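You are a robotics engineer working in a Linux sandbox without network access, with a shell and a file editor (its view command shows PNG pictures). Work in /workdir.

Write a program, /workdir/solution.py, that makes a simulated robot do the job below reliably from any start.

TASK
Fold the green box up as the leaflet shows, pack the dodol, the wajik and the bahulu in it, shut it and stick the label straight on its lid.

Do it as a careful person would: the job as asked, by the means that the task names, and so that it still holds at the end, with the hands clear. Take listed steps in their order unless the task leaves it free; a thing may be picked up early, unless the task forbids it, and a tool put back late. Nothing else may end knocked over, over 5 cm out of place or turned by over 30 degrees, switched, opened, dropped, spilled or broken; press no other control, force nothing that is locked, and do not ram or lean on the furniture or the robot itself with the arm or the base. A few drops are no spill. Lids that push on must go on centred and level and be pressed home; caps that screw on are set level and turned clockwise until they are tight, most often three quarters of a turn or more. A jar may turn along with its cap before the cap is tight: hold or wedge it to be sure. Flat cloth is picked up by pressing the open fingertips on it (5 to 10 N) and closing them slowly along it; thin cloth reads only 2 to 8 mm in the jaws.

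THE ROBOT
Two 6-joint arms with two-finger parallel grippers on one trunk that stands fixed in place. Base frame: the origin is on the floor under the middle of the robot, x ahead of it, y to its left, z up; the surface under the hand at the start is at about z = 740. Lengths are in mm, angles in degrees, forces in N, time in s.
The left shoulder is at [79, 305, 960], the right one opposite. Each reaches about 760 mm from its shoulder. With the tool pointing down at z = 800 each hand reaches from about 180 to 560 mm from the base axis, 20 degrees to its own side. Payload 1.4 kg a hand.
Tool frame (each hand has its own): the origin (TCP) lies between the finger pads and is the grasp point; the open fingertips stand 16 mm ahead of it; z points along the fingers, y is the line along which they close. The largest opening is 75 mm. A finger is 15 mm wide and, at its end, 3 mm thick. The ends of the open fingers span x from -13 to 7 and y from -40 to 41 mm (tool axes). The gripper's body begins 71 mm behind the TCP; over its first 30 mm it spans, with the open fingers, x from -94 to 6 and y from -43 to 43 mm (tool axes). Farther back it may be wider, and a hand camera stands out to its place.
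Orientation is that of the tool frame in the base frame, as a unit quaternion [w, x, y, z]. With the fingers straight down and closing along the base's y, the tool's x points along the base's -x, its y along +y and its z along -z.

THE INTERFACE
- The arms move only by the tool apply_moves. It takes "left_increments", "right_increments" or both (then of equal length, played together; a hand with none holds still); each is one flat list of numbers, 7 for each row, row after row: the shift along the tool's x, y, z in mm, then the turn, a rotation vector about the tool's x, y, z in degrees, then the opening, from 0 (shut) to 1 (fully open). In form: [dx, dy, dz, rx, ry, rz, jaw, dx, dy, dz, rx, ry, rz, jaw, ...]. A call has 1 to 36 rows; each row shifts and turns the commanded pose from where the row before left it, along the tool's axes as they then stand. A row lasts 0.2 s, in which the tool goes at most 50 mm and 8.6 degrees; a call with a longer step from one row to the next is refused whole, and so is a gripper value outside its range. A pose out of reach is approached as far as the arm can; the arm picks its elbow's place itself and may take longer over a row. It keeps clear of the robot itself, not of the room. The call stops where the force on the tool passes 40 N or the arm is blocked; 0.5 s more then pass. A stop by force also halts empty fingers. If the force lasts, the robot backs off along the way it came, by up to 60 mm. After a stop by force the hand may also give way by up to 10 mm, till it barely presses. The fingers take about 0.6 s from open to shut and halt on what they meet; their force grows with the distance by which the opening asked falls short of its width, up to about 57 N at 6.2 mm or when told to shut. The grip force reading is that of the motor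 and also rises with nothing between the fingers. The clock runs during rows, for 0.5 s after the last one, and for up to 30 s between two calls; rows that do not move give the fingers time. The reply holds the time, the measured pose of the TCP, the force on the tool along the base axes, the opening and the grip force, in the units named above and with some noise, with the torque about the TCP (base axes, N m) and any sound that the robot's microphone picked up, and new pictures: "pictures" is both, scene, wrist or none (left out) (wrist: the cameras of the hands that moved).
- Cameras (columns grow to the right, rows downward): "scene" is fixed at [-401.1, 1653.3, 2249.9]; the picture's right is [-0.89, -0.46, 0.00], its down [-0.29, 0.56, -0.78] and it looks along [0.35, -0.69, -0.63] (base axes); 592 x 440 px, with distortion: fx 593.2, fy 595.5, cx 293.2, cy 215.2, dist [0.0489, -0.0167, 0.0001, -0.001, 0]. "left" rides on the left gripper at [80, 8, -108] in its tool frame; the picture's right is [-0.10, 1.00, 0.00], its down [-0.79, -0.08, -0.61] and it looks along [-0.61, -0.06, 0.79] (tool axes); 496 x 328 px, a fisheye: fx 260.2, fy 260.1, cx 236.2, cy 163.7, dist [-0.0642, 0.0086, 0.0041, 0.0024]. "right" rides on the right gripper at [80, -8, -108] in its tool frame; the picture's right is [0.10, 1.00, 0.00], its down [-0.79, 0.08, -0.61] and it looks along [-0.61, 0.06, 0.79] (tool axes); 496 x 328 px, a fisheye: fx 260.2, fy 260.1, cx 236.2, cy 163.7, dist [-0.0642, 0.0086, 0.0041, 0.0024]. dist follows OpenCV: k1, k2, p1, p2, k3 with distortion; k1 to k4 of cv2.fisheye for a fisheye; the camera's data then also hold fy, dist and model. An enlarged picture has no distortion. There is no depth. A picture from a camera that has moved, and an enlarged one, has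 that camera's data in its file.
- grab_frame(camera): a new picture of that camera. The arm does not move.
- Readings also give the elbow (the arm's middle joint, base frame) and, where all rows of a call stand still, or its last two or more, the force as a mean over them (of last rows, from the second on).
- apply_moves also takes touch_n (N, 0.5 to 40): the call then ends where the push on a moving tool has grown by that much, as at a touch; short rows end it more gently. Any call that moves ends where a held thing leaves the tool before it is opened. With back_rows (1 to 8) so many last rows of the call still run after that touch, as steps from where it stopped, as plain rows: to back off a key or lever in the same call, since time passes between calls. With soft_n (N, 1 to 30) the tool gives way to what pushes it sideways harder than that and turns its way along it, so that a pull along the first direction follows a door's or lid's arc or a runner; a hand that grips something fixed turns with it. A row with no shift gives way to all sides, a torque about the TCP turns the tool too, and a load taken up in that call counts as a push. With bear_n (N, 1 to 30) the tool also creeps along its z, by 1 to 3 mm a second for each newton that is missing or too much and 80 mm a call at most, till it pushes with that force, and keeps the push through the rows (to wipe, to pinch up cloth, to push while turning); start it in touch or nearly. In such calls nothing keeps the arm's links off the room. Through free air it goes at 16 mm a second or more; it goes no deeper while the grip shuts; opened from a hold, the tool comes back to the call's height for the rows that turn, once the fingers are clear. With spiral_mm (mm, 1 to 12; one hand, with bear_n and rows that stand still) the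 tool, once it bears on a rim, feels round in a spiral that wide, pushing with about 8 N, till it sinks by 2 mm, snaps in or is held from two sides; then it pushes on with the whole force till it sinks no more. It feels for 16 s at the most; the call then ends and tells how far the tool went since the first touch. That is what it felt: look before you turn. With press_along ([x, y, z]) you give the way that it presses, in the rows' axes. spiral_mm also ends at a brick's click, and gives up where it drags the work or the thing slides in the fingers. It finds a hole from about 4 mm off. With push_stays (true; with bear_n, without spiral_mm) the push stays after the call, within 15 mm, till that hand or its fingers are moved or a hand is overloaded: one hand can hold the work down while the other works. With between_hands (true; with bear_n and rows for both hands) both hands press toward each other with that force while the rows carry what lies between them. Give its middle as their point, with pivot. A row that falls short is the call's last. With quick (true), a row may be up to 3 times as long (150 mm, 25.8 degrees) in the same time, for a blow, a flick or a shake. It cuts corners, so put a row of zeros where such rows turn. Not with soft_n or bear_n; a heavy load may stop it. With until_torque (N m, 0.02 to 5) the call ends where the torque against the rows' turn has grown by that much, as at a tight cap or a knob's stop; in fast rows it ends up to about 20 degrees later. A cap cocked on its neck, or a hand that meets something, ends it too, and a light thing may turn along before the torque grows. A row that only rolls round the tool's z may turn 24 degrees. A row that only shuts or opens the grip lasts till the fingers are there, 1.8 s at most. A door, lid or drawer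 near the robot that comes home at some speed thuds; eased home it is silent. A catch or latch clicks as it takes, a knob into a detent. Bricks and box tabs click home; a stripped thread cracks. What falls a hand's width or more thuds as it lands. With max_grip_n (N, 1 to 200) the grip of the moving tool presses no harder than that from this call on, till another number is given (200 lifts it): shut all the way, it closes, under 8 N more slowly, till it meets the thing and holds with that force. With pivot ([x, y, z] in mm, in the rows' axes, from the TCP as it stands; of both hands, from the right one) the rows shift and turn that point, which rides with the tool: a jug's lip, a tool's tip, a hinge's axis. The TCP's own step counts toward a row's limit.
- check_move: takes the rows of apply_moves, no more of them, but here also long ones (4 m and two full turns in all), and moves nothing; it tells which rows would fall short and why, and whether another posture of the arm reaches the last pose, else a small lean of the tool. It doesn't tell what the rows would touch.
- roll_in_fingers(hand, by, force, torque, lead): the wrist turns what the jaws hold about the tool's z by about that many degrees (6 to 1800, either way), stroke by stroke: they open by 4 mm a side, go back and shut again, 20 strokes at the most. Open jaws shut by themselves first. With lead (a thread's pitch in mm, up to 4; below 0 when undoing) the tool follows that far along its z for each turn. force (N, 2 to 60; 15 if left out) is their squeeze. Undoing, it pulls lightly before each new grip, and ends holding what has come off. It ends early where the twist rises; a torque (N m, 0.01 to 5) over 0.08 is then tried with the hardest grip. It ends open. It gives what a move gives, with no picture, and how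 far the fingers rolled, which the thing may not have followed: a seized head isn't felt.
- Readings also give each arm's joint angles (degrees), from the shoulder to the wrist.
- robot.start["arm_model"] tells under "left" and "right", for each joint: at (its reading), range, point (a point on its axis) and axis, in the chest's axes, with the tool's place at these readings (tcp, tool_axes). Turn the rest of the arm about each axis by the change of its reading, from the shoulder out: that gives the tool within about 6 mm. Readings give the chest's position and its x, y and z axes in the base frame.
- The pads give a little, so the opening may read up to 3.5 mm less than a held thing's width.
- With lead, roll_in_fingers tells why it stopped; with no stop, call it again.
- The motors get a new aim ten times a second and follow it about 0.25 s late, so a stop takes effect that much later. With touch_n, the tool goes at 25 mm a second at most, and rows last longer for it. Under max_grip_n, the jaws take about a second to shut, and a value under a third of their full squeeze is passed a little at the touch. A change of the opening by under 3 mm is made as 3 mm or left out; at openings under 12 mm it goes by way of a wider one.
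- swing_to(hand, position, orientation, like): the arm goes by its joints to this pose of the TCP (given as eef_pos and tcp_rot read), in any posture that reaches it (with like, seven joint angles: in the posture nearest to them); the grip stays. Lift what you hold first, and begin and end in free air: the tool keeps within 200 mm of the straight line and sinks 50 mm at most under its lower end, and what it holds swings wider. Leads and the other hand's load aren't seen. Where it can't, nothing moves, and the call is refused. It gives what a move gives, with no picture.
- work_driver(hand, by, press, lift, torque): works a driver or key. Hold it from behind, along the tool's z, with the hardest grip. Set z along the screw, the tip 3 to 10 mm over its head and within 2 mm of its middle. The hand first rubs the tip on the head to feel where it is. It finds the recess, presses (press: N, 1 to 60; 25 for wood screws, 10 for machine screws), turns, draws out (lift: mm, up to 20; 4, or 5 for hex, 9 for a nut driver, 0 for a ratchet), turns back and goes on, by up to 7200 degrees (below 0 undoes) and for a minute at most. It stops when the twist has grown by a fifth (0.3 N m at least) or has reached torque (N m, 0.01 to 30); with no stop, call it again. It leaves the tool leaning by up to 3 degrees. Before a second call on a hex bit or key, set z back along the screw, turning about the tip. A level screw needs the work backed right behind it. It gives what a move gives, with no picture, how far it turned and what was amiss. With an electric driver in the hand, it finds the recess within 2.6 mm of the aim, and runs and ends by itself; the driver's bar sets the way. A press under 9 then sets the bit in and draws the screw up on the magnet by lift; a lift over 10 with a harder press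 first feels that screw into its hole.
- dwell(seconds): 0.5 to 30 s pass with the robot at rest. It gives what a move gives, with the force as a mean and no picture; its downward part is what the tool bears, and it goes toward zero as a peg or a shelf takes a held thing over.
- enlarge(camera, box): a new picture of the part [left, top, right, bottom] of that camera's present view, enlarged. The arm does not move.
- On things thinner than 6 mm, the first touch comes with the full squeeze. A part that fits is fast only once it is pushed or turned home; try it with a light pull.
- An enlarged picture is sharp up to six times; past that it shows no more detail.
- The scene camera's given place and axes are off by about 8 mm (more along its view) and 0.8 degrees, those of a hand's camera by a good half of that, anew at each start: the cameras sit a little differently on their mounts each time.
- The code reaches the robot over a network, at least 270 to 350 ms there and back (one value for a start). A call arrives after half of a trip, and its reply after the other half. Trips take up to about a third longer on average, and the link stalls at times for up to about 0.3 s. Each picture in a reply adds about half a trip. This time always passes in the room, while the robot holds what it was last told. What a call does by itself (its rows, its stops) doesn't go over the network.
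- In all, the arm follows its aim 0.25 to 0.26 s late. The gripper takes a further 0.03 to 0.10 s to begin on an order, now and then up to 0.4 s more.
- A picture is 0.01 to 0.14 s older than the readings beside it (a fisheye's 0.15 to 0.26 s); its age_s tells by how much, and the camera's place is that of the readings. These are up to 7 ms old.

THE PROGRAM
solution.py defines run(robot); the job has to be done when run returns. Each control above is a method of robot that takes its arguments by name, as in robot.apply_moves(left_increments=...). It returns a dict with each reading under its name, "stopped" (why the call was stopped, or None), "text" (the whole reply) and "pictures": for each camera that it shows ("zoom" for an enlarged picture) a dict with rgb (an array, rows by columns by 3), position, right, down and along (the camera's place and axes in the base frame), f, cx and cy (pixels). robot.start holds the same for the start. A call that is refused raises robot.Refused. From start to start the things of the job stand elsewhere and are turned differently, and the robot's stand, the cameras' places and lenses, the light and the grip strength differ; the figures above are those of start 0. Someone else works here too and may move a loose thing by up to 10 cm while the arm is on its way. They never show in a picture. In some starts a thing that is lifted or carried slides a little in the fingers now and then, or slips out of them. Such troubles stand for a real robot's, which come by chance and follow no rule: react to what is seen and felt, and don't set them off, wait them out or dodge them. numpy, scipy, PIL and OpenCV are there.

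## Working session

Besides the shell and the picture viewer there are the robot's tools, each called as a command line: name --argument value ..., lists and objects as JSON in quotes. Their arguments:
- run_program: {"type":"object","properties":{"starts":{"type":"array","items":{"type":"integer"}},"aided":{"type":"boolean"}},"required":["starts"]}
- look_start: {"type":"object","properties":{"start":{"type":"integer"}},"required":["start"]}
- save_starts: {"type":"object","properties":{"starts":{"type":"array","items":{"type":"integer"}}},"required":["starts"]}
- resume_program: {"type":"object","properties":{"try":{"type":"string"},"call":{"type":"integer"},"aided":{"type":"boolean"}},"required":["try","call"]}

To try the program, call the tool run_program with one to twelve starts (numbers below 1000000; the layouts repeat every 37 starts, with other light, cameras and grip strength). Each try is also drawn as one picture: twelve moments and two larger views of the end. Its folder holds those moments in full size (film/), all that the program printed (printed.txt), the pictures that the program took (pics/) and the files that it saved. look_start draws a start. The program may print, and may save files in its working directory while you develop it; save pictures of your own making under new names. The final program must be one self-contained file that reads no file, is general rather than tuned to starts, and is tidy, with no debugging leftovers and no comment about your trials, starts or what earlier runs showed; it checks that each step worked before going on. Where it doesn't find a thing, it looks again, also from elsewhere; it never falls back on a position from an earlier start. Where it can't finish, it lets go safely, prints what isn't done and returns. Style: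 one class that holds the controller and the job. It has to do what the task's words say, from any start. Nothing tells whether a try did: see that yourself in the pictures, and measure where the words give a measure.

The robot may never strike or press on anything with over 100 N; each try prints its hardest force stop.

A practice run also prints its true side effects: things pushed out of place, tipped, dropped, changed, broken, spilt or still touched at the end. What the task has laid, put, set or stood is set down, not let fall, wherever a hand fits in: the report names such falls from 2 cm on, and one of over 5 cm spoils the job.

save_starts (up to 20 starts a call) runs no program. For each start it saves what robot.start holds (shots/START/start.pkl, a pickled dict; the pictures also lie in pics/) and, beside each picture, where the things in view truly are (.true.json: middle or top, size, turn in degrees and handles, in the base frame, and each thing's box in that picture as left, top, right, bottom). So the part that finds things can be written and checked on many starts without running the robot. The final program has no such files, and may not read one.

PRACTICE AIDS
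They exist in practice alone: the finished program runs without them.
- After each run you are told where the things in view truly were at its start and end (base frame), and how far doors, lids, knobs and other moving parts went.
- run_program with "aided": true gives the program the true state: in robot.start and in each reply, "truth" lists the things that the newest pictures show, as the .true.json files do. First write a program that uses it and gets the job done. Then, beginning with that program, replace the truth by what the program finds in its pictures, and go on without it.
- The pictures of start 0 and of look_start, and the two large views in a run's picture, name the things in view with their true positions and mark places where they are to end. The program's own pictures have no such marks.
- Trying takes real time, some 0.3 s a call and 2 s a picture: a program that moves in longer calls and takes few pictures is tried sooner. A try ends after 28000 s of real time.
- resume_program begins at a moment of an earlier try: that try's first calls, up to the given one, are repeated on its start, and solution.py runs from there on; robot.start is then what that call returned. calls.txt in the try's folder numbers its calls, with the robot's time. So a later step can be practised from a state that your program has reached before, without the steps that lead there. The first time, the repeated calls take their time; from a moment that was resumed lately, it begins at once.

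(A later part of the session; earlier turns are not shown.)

```bash
cd /workdir; sed -n 60,150p src/20_vision.py; cat > /tmp/e3.py <<'E'
from ed import edit
edit('10_arm.py',
 ('''        a.jaw, a.load, a.white = self.reply[h + "_grip_width"], 0, None
''','''        a.jaw, a.load, a.white = self.reply[h + "_grip_width"], 0, None
        a.told, a.adrift = self.read_pose(h), False
'''),
 (('    def resync(self, h):','    def expand('),'''    def resync(self, h):
        """Takes the hand's present pose for its aim."""
        a = self.arms[h]
        a.effort, a.push, a.sense = np.zeros(7), np.zeros(6), np.zeros(6)
        a.q, a.goal = self.joints(h), self.where(h)

    def anchor(self, h):
        """Tells a free hand an absolute pose, since a call that fell short leaves its commanded pose in doubt."""
        a, (place, turn, joints) = self.arms[h], (self.reply[h + key] for key in ("_eef_pos", "_tcp_rot", "_joint angles"))
        with suppress(self.robot.Refused):
            told = self.read_pose(h)
            self.reply = self.robot.swing_to(hand=h, position=list(place), orientation=list(turn), like=list(joints))
            a.told, a.adrift = told, False

'''),
 (('''            if row and not any(self.arms[h].load for h in aims):''','    def wait('),'''            for h in aims if fault else ():
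                a = self.arms[h]
                a.told, a.adrift = (self.read_pose(h), False) if self.reply["stopped"] else (a.told, True)
            if row and not any(self.arms[h].load for h in aims):
                done = min(reached[min(int(row[1]), len(reached) - 1)], count - 1)
            elif fault:
                for h in aims:
                    self.resync(h)
                raise Snag("the arm stopped: " + fault)

    def await_jaws(self, h):
        """Gives closing fingers the time to meet what is between them."""
        for _ in range(5):
            before = self.width(h)
            self.send({h: [self.order(self.arms[h])]})
            if before - self.width(h) < 0.5:
                return

'''))
edit('15_room.py',
 ('''            for back in 40, 90:
''','''            for height in 170, 220, 255, 290:
                yield [shift(0, 0, max(TABLE + height - p[2, 3], 10)) @ p for p in (a.goal, goal)]
            for back in 40, 90:
'''),
 ('''                via = shift(self.random.normal(0, 70, 3) + (0, 40 * SIDE[h], 70))
                yield [p for p in (ends[0], via @ ends[0], via @ ends[1], ends[1]) if self.random.random() < 0.7]
''','''                vias = shift(self.random.normal(0, 55, 3) + self.random.normal(0, 45, (2, 3)) + (0, 40 * SIDE[h], 70)) @ ends
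                yield [p for p in (ends[0], *vias, ends[1]) if self.random.random() < 0.7]
'''),
 ('''        path = self.route(h, goal, jaw)
        if path is None:
            raise''','''        path = self.route(h, goal, jaw)
        if path is None and self.park(h):
            path = self.route(h, goal, jaw)
        if path is None:
            raise'''),
 (('''        a.goal, a.jaw, a.effort, a.push, orders = goal, jaw''','    def reach('),'''        self.follow(h, path, goal, jaw)

    def follow(self, h, path, goal, jaw):
        a = self.arms[h]
        if a.adrift:
            self.anchor(h)
        a.goal, a.jaw, a.effort, a.push, orders = goal, jaw, np.zeros(7), np.zeros(6), []
        for q in path:
            a.q, a.sense = q, np.clip(a.sense + (q - a.q) / 0.25, -1, 1)
            orders.append(self.order(a))
        self.send({h: orders})

    def park(self, h):
        """Takes a hand to its own side of the table, if there is a way. Tells whether it went."""
        a, goal = self.arms[h], pose(aimed(-Z, (-1, -0.3 * SIDE[h], 0)), (260, 420 * SIDE[h], 930))
        path = self.route(h, goal, a.jaw) if norm(a.goal[:3, 3] - goal[:3, 3]) > 40 else None
        if path is not None:
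            self.follow(h, path, goal, a.jaw)
        return path is not None

'''))
edit('30_plan.py',
 ('for y in (-38, -14, 14, 38)]','for y in (-36, -16, 0, 16, 36)]'),
 ('twists = np.maximum(twists - 4 * step.holders.jaws[:, 0], 0)','twists = np.maximum(twists - 3 * step.holders.jaws[:, 0] + 3 * abs(spots[:, 1, 3]) * (spots[:, 2, 3] < 20), 0)'))
edit('40_fold.py',
 ('step.seconds = 10 * (top < 40)','step.seconds = 8'),
 ('''        if job.step.seconds:
            self.wait(job.step.seconds)
        self.play(job, "leave", max''','''        self.wait(job.step.seconds)
        self.play(job, "leave", max'''),
 ('''stages = np.linspace(rest, angle, 2 + int((angle - rest) / 11))[:-1]''','''stages = np.linspace(rest, angle, 2 + int((angle - rest) / 11))'''),
 ('''ways += [at_edge(a, depth, min(span + 4, wide - 8), -1.5, force=-PINCH_PRESS * Z, rows=2) for a, span in zip(stages, spans)]
''','''ways += [at_edge(a, depth, np.clip(span + 4, 14, wide - 8), -1.5, force=-PINCH_PRESS * Z, rows=2) for a, span in zip(stages, spans)]
'''),
 ('''for deep in (-22, depth)] + [to(rows=2)]
        ways += [at_edge(angle, depth, 0, rows=3),''','''for deep in (-22, depth)]
        ways += [to(rows=2), at_edge(angle, depth, 0, rows=3),'''),
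 (('''        self.play(job, "pinch", max_grip_n=200)
        if self.width''','''        planned = self.arms'''),'''        h, thick = job.hand, 5 + 8 * ("outer" in job.step.title)
        self.play(job, "pinch", max_grip_n=200)
        for _ in range(2):
            if self.width(h) > thick:
                self.await_jaws(h)
            if self.width(h) > thick:
                self.move({h: to(jaw=self.width(h) + 8, rows=3)})
                self.settle(h, times=1)
                self.move({h: to(jaw=0, rows=5)})
        if not 0.8 < self.width(h) < thick + 3:
            raise Snag("the flap is not in the fingers")
'''),
 ('''            goals, depth = self.against(name, {name: a}, spin(axis, follow * (a - peak)) @ turns[k], points)
            normal = self.folded({name: a})[name][:3, 2]
''','''            angles = {name: a, "back": self.angles["back"] + 6 * cos(a) * (panel.parent == "back" and share is None and not clear)}
            goals, depth = self.against(name, angles, spin(axis, follow * (a - peak)) @ turns[k], points)
            normal = self.folded(angles)[name][:3, 2]
'''),
 ('jaw=0, angles={name: a}, force=normal * force / radius)','jaw=0, angles=angles, force=normal * force / radius)'),
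 ('''        step.holds, step.after = dict(over=seconds), {name: after}
''','''        step.holds, step.after = dict(over=seconds), {name: after}
        step.disturbs = [panel.parent, name.split()[0] + " wing"] if "ear" in name else ()
'''),
 ('(0, 32, -32, 64, -64))','(0, 32, -32, 60, -60, 80, -80))'),
 ('self.moment("back", peak) * share / 48','self.moment("back", peak) * share / 30'),
 ('tilts[k] / 8 + abs(spot) / 16,','tilts[k] / 8 + abs(spot) / 30,'),
 ('''{"back": after}, ["lid", *self.ears("back")]
''','''{"back": after}, ["lid", *self.ears("back")]
        step.hold = 18.0
'''),
 ('''            if not steps and a["back"] < 78:
                steps = [(0, self.back_step, 104), (3, self.back_step, 117)]
            steps = steps or self.flap_steps("front", 76, 142, WALL_TIME)
''','''            if not steps and a["back"] < 74 and max(a[ear] for ear in self.ears("back")) < 25:
                steps = [(0, self.back_step, 104), (3, self.back_step, 117)]
            if not steps and max(a[ear] for ear in self.ears("front")) < 25:
                steps = self.flap_steps("front", 76, 142, WALL_TIME)
'''))
edit('20_vision.py',
 ('''                yield self.box, (3, 1, 0.5, 2), fine if len(guesses) == 1 else wide[2:]
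''','''                yield self.box, guesses, (3, 1, 0.5, 2), fine if len(guesses) == 1 else wide[2:]
'''),
 ('yield self.box, (15, 4, 0.7, 3) if','yield self.box, guesses, (15, 4, 0.7, 3) if'),
 (('''            if not any(fit.share > 0.6 for fit in fits):''','''            if self.box_places and max'''),'''            for guess in guesses[:2]:
                for place in [] if any(fit.share > 0.6 for fit in fits) else self.spot_box(view, guess):
                    yield place, [guess], (20, 6, 0.7, 3) if known else (25, 6, 4, 20), wide

        for place, shapes, spread, reaches in starts():
            fits += [self.fit_box(view, inv(place) @ self.eye(view), guess, spread, reaches) for guess in shapes]
'''),
 ('def spot_box(self, view):','def spot_box(self, view, angles):'),
 ('zip(self.panels.values(), self.folded().values())])\n        known','zip(self.panels.values(), self.folded(angles).values())])\n        known'),
 ('for attempt in range(6):','for attempt in range(9):'),
 ('self.vantages(hand, carry(self.box, middle))\n','self.vantages(hand, carry(self.box, middle), (190, 290) if attempt < 2 else (250, 380))\n'))
edit('./ex/dev.py',
 ("s.truth.update(s.fresh)\n","s.truth.update(s.fresh); vars(s).setdefault('lately', set()).update(s.fresh)\n"),
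 ("if re.search('click|thud|sound|hear|microph|crack', l): say('   TEXT', l[:200])","if re.search('click|thud|sound|hear|microph|crack', l): say('   TEXT', l[:200]); s.clicks = vars(s).get('clicks', 0) + ('click' in l)"),
 ("w{s.width(h)}\"","w{s.width(h)} g{s.reply.get(h + '_gripper_force', 0):.0f}\""))
E
PYTHONPATH=. python3 /tmp/e3.py; grep -n "def now" -A1 ex/dev.py | cut -c1-80; grep -n "swing_to\|_joint angles\|Refused" sim/sim.py | cut -c1-160
```

```text
            start, ways = carry(inv(place), eye), sights @ place[:3, :3]
            t = (HALF_CARD - start[2]) / np.where(abs(ways[:, 2]) < 1e-6, 1e-6, ways[:, 2])
            hits = start[:2] + ways[:, :2] * t[:, None]
            out |= (t > 0) & ((1 - t) * length > 1.5) & (hits @ panel.normals.T < panel.limits + 0.5).all(1)
        centres, radii = balls[0] - eye, balls[1]
        far = norm(centres)
        along = (sights / length[:, None]) @ centres.T
        near = far ** 2 - along ** 2 < (radii + 1.5 + 0.02 * far) ** 2
        return out | (near & (along > 0) & (along < length[:, None] + radii) & (far > 40)).any(1)

    def edge_points(self, eye, angles):
        """The edges of the faces that are turned toward the eye, in the box frame."""
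        poses = np.array(list(self.folded(angles).values()))
        e, own = self.edges, poses[self.edges.panel]
        middle = (own[:, :3, :3] @ e.points[..., None])[..., 0] + own[:, :3, 3]
        outward, up = (own[:, :3, :3] @ e.normals[..., None])[..., 0], own[:, :3, 2]
        facing = dot(unit(eye - middle), up)
        fold = np.array([{**self.angles, **angles}[name] for name in self.panels])[e.crease]
        side = np.sign(facing)
        mitre = np.clip(-side * np.tan(np.radians(fold) / 2), -2, 0.6)
        points = middle + HALF_CARD * (up * side[:, None] + outward * mitre[:, None])
        usable = (abs(facing) > 0.15) & ((e.crease == 0) | (fold > 25))
        return points, outward, up, usable, poses

    # ---------------------------------------------------------------- seeing the box

    def shoot(self, h):
        """A new view of a hand's camera. The things that it shows are noted."""
        self.reply = {**self.reply, **self.robot.grab_frame(camera=h)}
        view = self.prepare(h, self.reply["pictures"][h])
        view.found = {} if self.arms[h].white is None else self.notice(view)
        return view

    def prepare(self, h, camera):
        """A picture with what the fitting needs: where the arms are in it, and the part that they leave free."""
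        rgb = cv2.GaussianBlur(camera["rgb"].astype(np.float32), (0, 0), 0.6)
        view = SimpleNamespace(hand=h, camera=camera, rgb=rgb, green=rgb[..., 1] - rgb[..., 0], light=rgb.mean(2),
                               q=self.joints(h), free=np.ones(rgb.shape[:2], np.uint8))
        view.balls = carry(inv(self.eye(view)), np.vstack([self.true_balls(k, self.joints(k), self.width(k)) for k in HANDS]))
        for centre, radius, pixel in zip(view.balls, np.tile(self.radii, 2), project(camera, view.balls)):
            if norm(centre) > 40 and centre[2] > 0:
                size = camera["f"] * np.arcsin(min(0.99, (radius + 3) / norm(centre))) + 3
                cv2.circle(view.free, tuple(pixel.astype(int)), int(size), 0, -1)
        return view

    def eye(self, view, learnt=None):
        """The true pose of the camera that took a view."""
        a = self.arms[view.hand]
        learnt = a.learnt if learnt is None else learnt
        return self.true_pose(a, view.q, learnt) @ a.mount @ motion(learnt[12:18])

    def find_edges(self, view, eye, angles, reach):
        """Looks across each visible edge of the model for the edge in the picture."""
        points, outward, up, usable, poses = self.edge_points(eye[:3, 3], angles)
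        local = inv(eye)
        pixels = project(view.camera, carry(local, points))
        height, width = view.light.shape
        usable &= (abs(pixels - (width / 2, height / 2)) < (width / 2 - 4, height / 2 - 4)).all(1)
        usable &= unit(carry(local, points))[:, 2] > 0.55
        index = np.flatnonzero(usable)
        index = index[~self.hidden(eye[:3, 3], points[index], poses, (carry(eye, view.balls), np.tile(self.radii, 2)))]
        points, outward, pixels = points[index], outward[index], pixels[index]
        across = unit(project(view.camera, carry(local, points + np.cross(up[index], outward))) - pixels)[:, ::-1] * (1, -1)
        across *= np.sign(dot(project(view.camera, carry(local, points + outward)) - pixels, across))[:, None]
        offsets = np.arange(-reach - 3.5, reach + 3.6, 0.5)
        line = pixels[:, None] + across[:, None] * offsets[:, None]
        green, light = sample(view.green, line), sample(view.light, line)
        inside, beyond = green[:, :-10], green[:, 10:]
        is_green = inside > 0.17 * light[:, :-10] + 3
        colour = (green[:, 3:-7] - green[:, 7:-3]) / np.maximum(inside, 8)
        shade = abs(light[:, 3:-7] - light[:, 7:-3]) / (light[:, :-10] + light[:, 10:] + 10) * 2
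        on_green = (beyond > 0.17 * light[:, 10:] + 3) & (np.minimum(green[:, 7:-3], green[:, 8:-2]) > 0.15 * light[:, 7:-3])
        found, strength = peak(is_green * np.where(on_green, np.minimum(shade * 1.5, shade * 0.3 + 0.2), colour),
                               offsets[5:-5], reach)
        return SimpleNamespace(index=index, points=points, across=across, target=pixels + across * found[:, None],
                               off=found, strength=strength, poses=poses)

    def fit_box(self, view, eye, guess, spread, reaches):
        """Fits the camera's pose (box frame) and the creases to a view.

        spread: how far the box (shift, yaw) and the camera (turn, shift) may be off.
        """
        names, free = list(self.panels), self.unsure
        columns = [names.index(name) for name in free]
        prior = np.r_[spread[0], spread[0], spread[1], [spread[2]] * 3, [spread[3]] * 3, list(free.values())] ** -2.0
        x, start = np.zeros(len(prior)), eye

        def state():
            return (inv(planar(*x[:3], 0)) @ start @ motion(x[3:9]),
                    {name: guess.get(name, self.angles[name]) + d for name, d in zip(free, x[9:])})

28:    def now(s, n): return s.robot.truth.get('green box ' + {'front': 'front w
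29-    def cheat(s):
12:class Refused(Exception): pass
14:    Refused = Refused
121:            if len(r) > 36 or norm(r[:, :3]).max() > 50 * (1 + 2 * quick) or norm(r[:, 3:6]).max() > 8.6 * (1 + 2 * quick) or r[:, 6].min() < 0 or r[:, 6].m
```

```bash
cd /workdir; sed -n 116,147p sim/sim.py | cut -c1-220; cat > /tmp/e4.py <<'E'
from ed import edit
edit('10_arm.py',
 ('''        count, aims, done = max(map''','''        orders = {**{h: [self.order(a)] for h, a in self.arms.items() if a.push.any()}, **orders}
        count, aims, done = max(map'''))
edit('./ex/x2.py',
 (('def _inspect(','Dev.inspect'),'''def TN(n): return 'green box ' + {'front': 'front wall', 'back': 'back wall', 'tuck': 'tuck flap'}.get(n, n.replace('inner', 'inner wall').replace('outer', 'outer wall').replace('top', 'wall top').replace('wing', 'lid wing'))
def _inspect(s, h, after, *more):
    s.robot.lately = set(); ok = Packer.inspect(s, h, after, *more); off = wrap(s.box_places[-1] - true_place(s))
    fresh = [n for n in list(s.panels)[1:] if TN(n) in s.robot.lately]
    bad = {n: (round(s.angles[n]), round(s.now(n))) for n in fresh if 'top' not in n and abs(s.flap_angle(n) - s.now(n) - (s.now(n.replace('inner', 'top')) if 'inner' in n else 0)) > 9 + 5 * ('wing' in n or 'ear' in n)}
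    if norm(off * (1, 1, 3)) > 12 and 'green box' in s.robot.lately: bad['place'] = off
    if bad or not ok: say('   INSPECT', ok, bad)
    if bad and CHEAT:
        s.angles.update({n: s.now(n) for n in fresh}); s.unsure = dict.fromkeys(s.unsure, 2.)
        if 'place' in bad: s.box_places.append(true_place(s)); s.adjust(); s.touched = True; s.look(h)
    return ok
CHEAT = True
def _anchor(s, h):
    a = s.read_pose(h); t = s.reply['t']; Packer.anchor(s, h); say('   ANCHOR', h, s.arms[h].adrift, six(inv(a) @ s.read_pose(h)), s.reply['t'] - t)
Dev.anchor = _anchor
def _roll(s, job):
    s.begin(job); s.hold(job); h = job.hand; clicks = vars(s.robot).get('clicks', 0)
    for phase in ('over', 'down', 'squeeze'): s.play(job, phase, max_grip_n=200)
    goal, side = s.arms[h].goal, job.step.title.split()[1]
    hinge, axis = carry(job.place, s.panels[side + ' outer'].hinge), job.place[:3, :3] @ s.panels[side + ' outer'].axis
    def probe(tag, ways, **o):
        if vars(s.robot).get('clicks', 0) == clicks:
            s.move({h: ways}, 8, **o); s.state(tag, h)
    if not SIM(s) or 1:
        probe('still', to(rows=25))
        probe('again', [to(jaw=16, rows=4), to(jaw=0, rows=6)])
        probe('light', [to(jaw=16, rows=4), to(jaw=0, rows=8)], max_grip_n=14)
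        probe('pushed', [to(force=-24 * Z, rows=4), to(rows=6)])
        probe('hard', [to(rows=6)], max_grip_n=200)
        probe('out', [to(swing(hinge, axis, -10.) @ goal, force=-10 * Z, rows=4), to(rows=3)])
        probe('in', [to(swing(hinge, axis, 7.) @ goal, rows=5), to(rows=3)])
        probe('top', [to(goal, force=0 * Z, jaw=16, rows=4), to(shift(0, 0, 22) @ goal, rows=3), to(jaw=0, rows=6)])
    s.play(job, 'leave', max_grip_n=200); s.end(job)
Dev.roll = _roll
'''),
 ("if key.split()[0] in ('roll', 'raise', 'shut', 'lift', 'bend', 'push'): c[key] = c.get(key, 0) + 1","if key.split()[0] in ('roll', 'raise', 'shut', 'lift', 'bend', 'push'): c[key] = c.get(key, 0) + (1 if key[:4] in 'roll shut' else .4)"),
 ("LIMIT, STEPS, REPEAT = 1500, 99, 2","LIMIT, STEPS, REPEAT = 1700, 99, 1.9"),
 ("SNAP = '^(roll|raise|lift|bend|peel|lay|shut|push).*:(over|down|squeeze|leave|on|pinch|off|tuck|home|lift)'","SNAP = '^(roll|raise|bend|peel|lay|shut).*:(over|down|squeeze|leave|on|off|tuck|home)'"))
edit('./sim/sim.py',("    def reply(s, cams, stopped=None):","    def swing_to(s, **k): raise Refused('no')\n    def reply(s, cams, stopped=None):"))
E
PYTHONPATH=. python3 /tmp/e4.py; grep -n "def swing" -A4 src/00_head.py; ./mk.sh x2; T=400 ./dr.sh "[2,5,13,21]" - dodol
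```

```text
        for _ in range(int(t / .02 + .5)): s.tick()
    def lag(s): t = time.process_time() - s.cpu; s.calls += 1; s.idle(.16 + min(t, 2)); [f(s) for f in s.hooks]
    def apply_moves(s, left_increments=None, right_increments=None, max_grip_n=None, pictures=None, touch_n=None, quick=False):
        rows = {h: np.reshape(r, (-1, 7)) for h, r in zip(HANDS, (left_increments, right_increments)) if r is not None}; s.lag(); stopped = None; more = {}
        for h, r in rows.items():
            if len(r) > 36 or norm(r[:, :3]).max() > 50 * (1 + 2 * quick) or norm(r[:, 3:6]).max() > 8.6 * (1 + 2 * quick) or r[:, 6].min() < 0 or r[:, 6].max() > 1: raise Refused('bad rows')
            if max_grip_n: s.grip[h] = min(max_grip_n, 57)
        F0 = {h: s.felt(h) for h in rows}
        for i in range(len(r)):
            a0, a1 = dict(s.aim), {}
            for h, r in rows.items():
                s.cmd[h] = s.cmd[h] @ motion(r[i, [3, 4, 5, 0, 1, 2]]); a1[h], spare = s.P.solve(s.P.arms[h], s.cmd[h] @ shift(0, 0, TIP)); s.jaw[h] = r[i, 6]
                if spare < -3: s.warn(h + ' out of reach', -spare)
            for h in rows:
                c = s.P.balls(h, a1[h], s.jaw[h] * 75); o = OTHER[h]; c2 = s.P.balls(o, a1.get(o, s.aim[o]), s.jaw[o] * 75); rad = r2 = s.P.radii
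                g = (box_distance(c, *PLATE) - rad).min(), (norm(c[:, None] - c2) - rad[:, None] - r2).min()
                if g[0] < 16: s.warn(h + ' near plate', 16 - g[0])
                if g[1] < 22: s.warn('arms near', 22 - g[1])
            n = 10 if not touch_n else max(10, int(max(norm(r[i, :3]) for r in rows.values()) * 2))
            for k in range(n):
                for h in rows: s.aim[h] = a0[h] + (a1[h] - a0[h]) * (k + 1) / n
                s.tick()
            T = {h: s.force(h) for h in rows}; F = {h: s.felt(h) for h in rows}
            for h in rows:
                if norm(F[h]) > 33: s.warn(f'{h} row {i} felt {F[h].round()} true {T[h].round()}') if norm(F[h] - T[h]) > 12 or norm(F[h]) > 40 else 0
            if any(norm(F[h]) > 40 or (touch_n and norm(F[h] - F0[h]) > touch_n) for h in rows):
                stopped = 'force'
                for h in rows: s.aim[h] = s.q(h); s.cmd[h] = s.P.chain(s.P.arms[h], s.aim[h])[0] @ shift(0, 0, -TIP)
                break
        s.idle(.66); return s.reply(list(rows) if pictures in ('wrist', 'both') else (), stopped)
    def dwell(s, seconds): s.lag(); s.idle(seconds); return s.reply(())
    def grab_frame(s, camera): s.lag(); r = s.reply([camera]); s.idle(.3); s.cpu = time.process_time(); return r
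69:def swing(point, axis, angle):
70-    """The motion that turns about a line."""
71-    turn = spin(np.asarray(axis, float), angle)
72-    return pose(turn, point - turn @ point)
73-
2 [ 368. -205.  -57.] edge 241 | 23 steps 4 slides 721s cpu 92 |  Lli Lf Ff Pf >330,-179,-102 Lri Lt >369,-69,-142 liftlid Pb >428,-87,-116 Plbe Plfe Prbe Prfe Fli raiseleft rollleft >442,-81,-109 Fri raiseright rollright not done: stop
5 [461.  50. 141.] edge 162 | 21 steps 3 slides 681s cpu 92 |  Lt Lf Ff Lri >319,66,-162 Lli >321,73,-138 liftlid Pb Plbe Plfe >384,68,-98 Prbe Prfe Fli raiseleft rollleft Fri raiseright rollright not done: stop
13 [419.  20. 156.] edge 260 | 23 steps 5 slides 720s cpu 110 |  Lt Lf Ff >381,-28,-132 Lli >388,-36,-124 Lri >403,3,-147 liftlid >435,67,-160 Pb >464,-38,-110 Plbe Plfe Prbe Prfe Fli raiseleft rollleft Fri raiseright rollright not done: stop
21 [324. -73. -74.] edge 189 | 28 steps 9 slides 848s cpu 124 |  Lri >309,-65,-58 Lt Lf Ff Ff >301,-49,-85 Lli >319,-79,-53 liftlid >343,-54,-46 >338,-32,-43 Pb Prbe Prfe >394,-47,-37 Plbe Plfe >414,-11,-33 >432,0,-36 Fli raiseleft >463,6,-55 rollleft Fri raiseright rollright not done: stop
```

```bash
cd /workdir; (./st.sh 22 3 8 > /tmp/st.txt 2>&1 &) ; sleep 20; cat sim/s1.py | cut -c1-200; cd sim; TAG=a timeout 500 python3 s1.py "pre6b" "(430,0,-100)" fold_tray 2 > /dev/null 2>&1; bash lg.sh a 30 | cut -c1-200; cat /tmp/st.txt
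```

```text
"""s1.py state place stage tries"""
from tr import *
state, place, stage, n = eval(sys.argv[1]), eval(sys.argv[2]), sys.argv[3], int(sys.argv[4])
p, r = fresh(9, state, place, int(os.environ.get('SEED', 0)))
for i, k in enumerate(prog.SWEETS) if stage == 'shut_lid' else ():
    a = r.m.jnt_qposadr[r.m.body(k).jntadr[0]]; P = inv(p.offset) @ p.box @ planar((i - 1) * 54, 3, 0, 12.3); r.d.qpos[a:a + 3] = P[:3, 3] / 1e3; r.d.qpos[a + 3:a + 7] = Rotation.from_matrix(P[:3, :3]
for i in range(n):
    try:
        if getattr(p, stage)(): break
    except Exception: print(traceback.format_exc()[-300:])
    print(os.environ.get('TAG'), p.robot.n, {prog.short(k): (round(p.angles[k]), round(p.now(k))) for k in list(p.panels)[1:] if abs(p.now(k) - state.get(k.replace('left ', '').replace('right ', '').r
keep(r)
```

```bash
cd /workdir; sed -i "s/^    r.film = True; r.log = prog.OUT$/    r.film = True; r.log = prog.OUT; [vars(a).setdefault('adrift', False) for a in p.arms.values()]/" sim/tr.py; cd sim; TAG=a timeout 500 python3 s1.py "pre6b" "(430,0,-100)" fold_tray 2 2>&1 | tail -5 | cut -c1-300; bash lg.sh a 30 | sed -e 's/err\[[^]]*\]//g' | cut -c1-200; cat /tmp/st.txt
```

```text
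a 55 {'lfe': (70, 77), 'lbe': (70, 79), 'lo': (44, 45)}
a 77 {'lfe': (70, 79), 'lbe': (70, 80), 'lo': (48, 50), 'lt': (12, 26), 'li': (97, 82)}
=== raise left by left t=95.5 cost -70 along [ 0.   4.7 -8.8] box [428.7   1.8 -99.9] 
[48] pinch t=113.1 | l tip[-167.7  -26.7   28. ]  F[ 2.2  7.  -2.9] w2.7 g40 | r tip[148.1  -6.6   5.2]  F[ 1.2  0.  23.6] w0 g24 B425,-9,741,-99,0 bw=84.1 fw=82.1 lbe=7
[49] over t=116.5 | l tip[-89.1 -29.9  92.3]  F[-5.6 -3.8  4.7] w2.7 g40 | r tip[146.2  -6.6   5.1]  F[ 1.   0.4 22.8] w0 g24 B423,-6,741,-99,0 bw=81.5 fw=81.2 liw=26.9 lwt
[53] leave t=125.7 | l tip[-134.   -27.2  137.7]  F[-1.2 -0.  -4.7] w34.0 g0 | r tip[146.   -6.1   5.1]  F[ 0.6  0.1 22.6] w0 g24 B424,-6,741,-99,0 bw=82.9 fw=81.4 lbe=78.6
=== roll left by left t=127.9 cost -71 along [ 3.5  5.6 -7.5] box [429.    3.3 -99.4] 
[60] over t=146.5 | l tip[-96.6   4.6  54.7]  F[-1.4  1.5  6.5] w66.0 g0 | r tip[120.7 -17.9   4. ]  F[ 0.6  0.6 20.4] w69.9 g1 B425,-6,741,-98,0 bw=80.5 fw=79.1 liw=85.8 l
[61] down t=149.9 | l tip[-92.3   9.4  38.6]  F[ 0.2 -4.1 16. ] w14.6 g6 | r tip[120.7 -17.5   4. ]  F[ 0.1  0.8 20.7] w69.9 g1 B426,-6,741,-99,0 bw=82.2 fw=82.0 liw=130.7 
[62] squeeze t=151.8 | l tip[-94.8  16.2  34.6]  F[-0.3 -2.1 14.6] w7.0 g40 | r tip[120.2 -16.3   3.9]  F[-0.6 -0.1 20.1] w70.1 g1 B430,-8,741,-100,0 bw=84.2 fw=83.0 liw=14
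   SIM t=154.5 call 63: right camera touches right wing 1.4
[63] still t=157.6 | l tip[-94.9  21.   31.1]  F[-1.1  0.5  9.4] w6.6 g40 B433,-8,741,-100,0 bw=85.1 fw=82.9 liw=140.3 lwt=39.4 l=-1.0 rbe=70.0 rfe=70.0 riw=37.4 rlw=-0.6 rwt=7.8 tf=21.2
[64] again t=160.4 | l tip[-95.   19.4  27.6]  F[-1.   1.7  7.7] w7.0 g40 B433,-8,741,-100,0 bw=85.0 fw=82.9 liw=141.7 lwt=38.4 l=-0.7 rbe=70.0 rfe=70.0 riw=37.4 rwt=7.9 tf=21.2
[65] light t=163.6 | l tip[-94.9  17.3  24.1]  F[0.9 2.2 5.6] w8.0 g15 B432,-8,741,-100,0 bw=84.4 fw=83.5 liw=133.9 lwt=45.5 rbe=70.0 rfe=70.0 riw=37.4 rwt=7.9 tf=21.2
[66] pushed t=166.5 | l tip[-94.9  15.8  19.4]  F[ 2.1  4.7 14.9] w8.2 g17 B432,-8,741,-99,0 bw=84.5 fw=84.0 liw=132.3 lwt=47.2 l=-0.5 rbe=70.0 rfe=70.0 riw=37.4 rwt=7.9 tf=21.2
[67] hard t=168.5 | l tip[-96.5  12.5  13.4]  F[ 2.8  5.1 11.9] w6.5 g40 B430,-7,741,-99,0 bw=80.7 fw=79.5 liw=138.6 lwt=41.7 l=-1.1 rbe=70.0 rfe=70.0 riw=37.4 rwt=8.0 tf=21.1
[68] out t=170.7 | l tip[-97.8   9.2  11.7]  F[15.  12.9 -4.3] w12.5 g40 B428,-3,742,-98,0 bw=79.5 fw=78.4 liw=133.1 lwt=42.1 l=-1.2 rbe=70.0 rfe=70.0 riw=37.4 row=-0.5 rwt=8.3 tf=21.1
[69] in t=173.1 | l tip[-94.7   4.1  14.3]  F[-10.6  -7.2  11.8] w9.3 g40 B426,-7,743,-97,1 bw=82.0 fw=80.9 liw=129.5 lwt=50.1 l=-0.9 rbe=70.0 rfe=70.0 riw=37.4 row=1.3 rwt=7.8 tf=21.2
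[70] top t=176.5 | l tip[-109.    -4.9   28.4]  F[  4.1   0.1 -11. ] w8.0 g40 B422,10,752,-97,5 bw=81.2 fw=80.6 liw=134.1 lwt=45.6 l=-1.0 rbe=69.9 rfe=69.9 riw=37.4 row=3.6 rwt=8.4 tf=21.2
[71] leave t=179.0 | l tip[-94.9   1.5  92.6]  F[ 0.1 -1.1 -4.6] w30.1 g1 | r tip[107.5 -21.3   5. ]  F[-1.7 -1.3 20.7] w69.9 g1 B424,8,757,-98,9 bw=81.3 fw=80.8 low=82.
22 robot 171 s; real 58 s; calls 66
=== lever front by right t=143.1 cost -20 along [-1.4  0.5 -9.9] box [357.8 -74.8 -95.8] 
[60] near t=152.5 | r tip[-51.6 -88.7   9.5] err[-0.3 -2.6 -1.1] F[-2.1  0.8  3.7] w75.0 g0 B367,-58,741,-94,0 liw=26.7 riw=26.4
[62] press t=156.4 | r tip[-50.6 -86.6   2.6] err[ 0.8 -2.5  0.7] F[ 5.3 -3.9 24.4] w66.2 g1 B367,-58,741,-94,0 liw=26.7 riw=26.4
[63] lift t=160.0 | r tip[-51.8 -75.7  27. ] err[-0.5  0.   1.3] F[  7.5 -10.2  22.7] w59.7 g13 B367,-57,741,-94,0 fw=47.4 liw=26.7 riw=26.4
[65] leave t=171.0 | r tip[-52.1 -86.3  67.9] err[-0.9 -0.2  1.5] F[-6.7  5.1  0.3] w75.0 g0 B370,-44,741,-99,0 fw=23.3 lfe=-0.6 liw=26.7 rfe=-0.6 riw
steps 4 fold
END Over()
[66] end t=171.1 B370,-44,741,-99,0 fw=23.3 lfe=-0.6 liw=26.7 rfe=-0.6 riw=26.4
```

```bash
cd /workdir
./mk.sh x2; tail -3 solution.py | cut -c1-100; python3 -c "import ast;ast.parse(open('solution.py').read())"; grep -c STEPS solution.py
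```

```text
    state, start, truth, n = pickle.load(open(path, 'rb'))
    p = Dev.__new__(Dev); p.__dict__.update(state); p.robot = Spy(robot); p.robot.start, p.robot.n =
    return p
2
```

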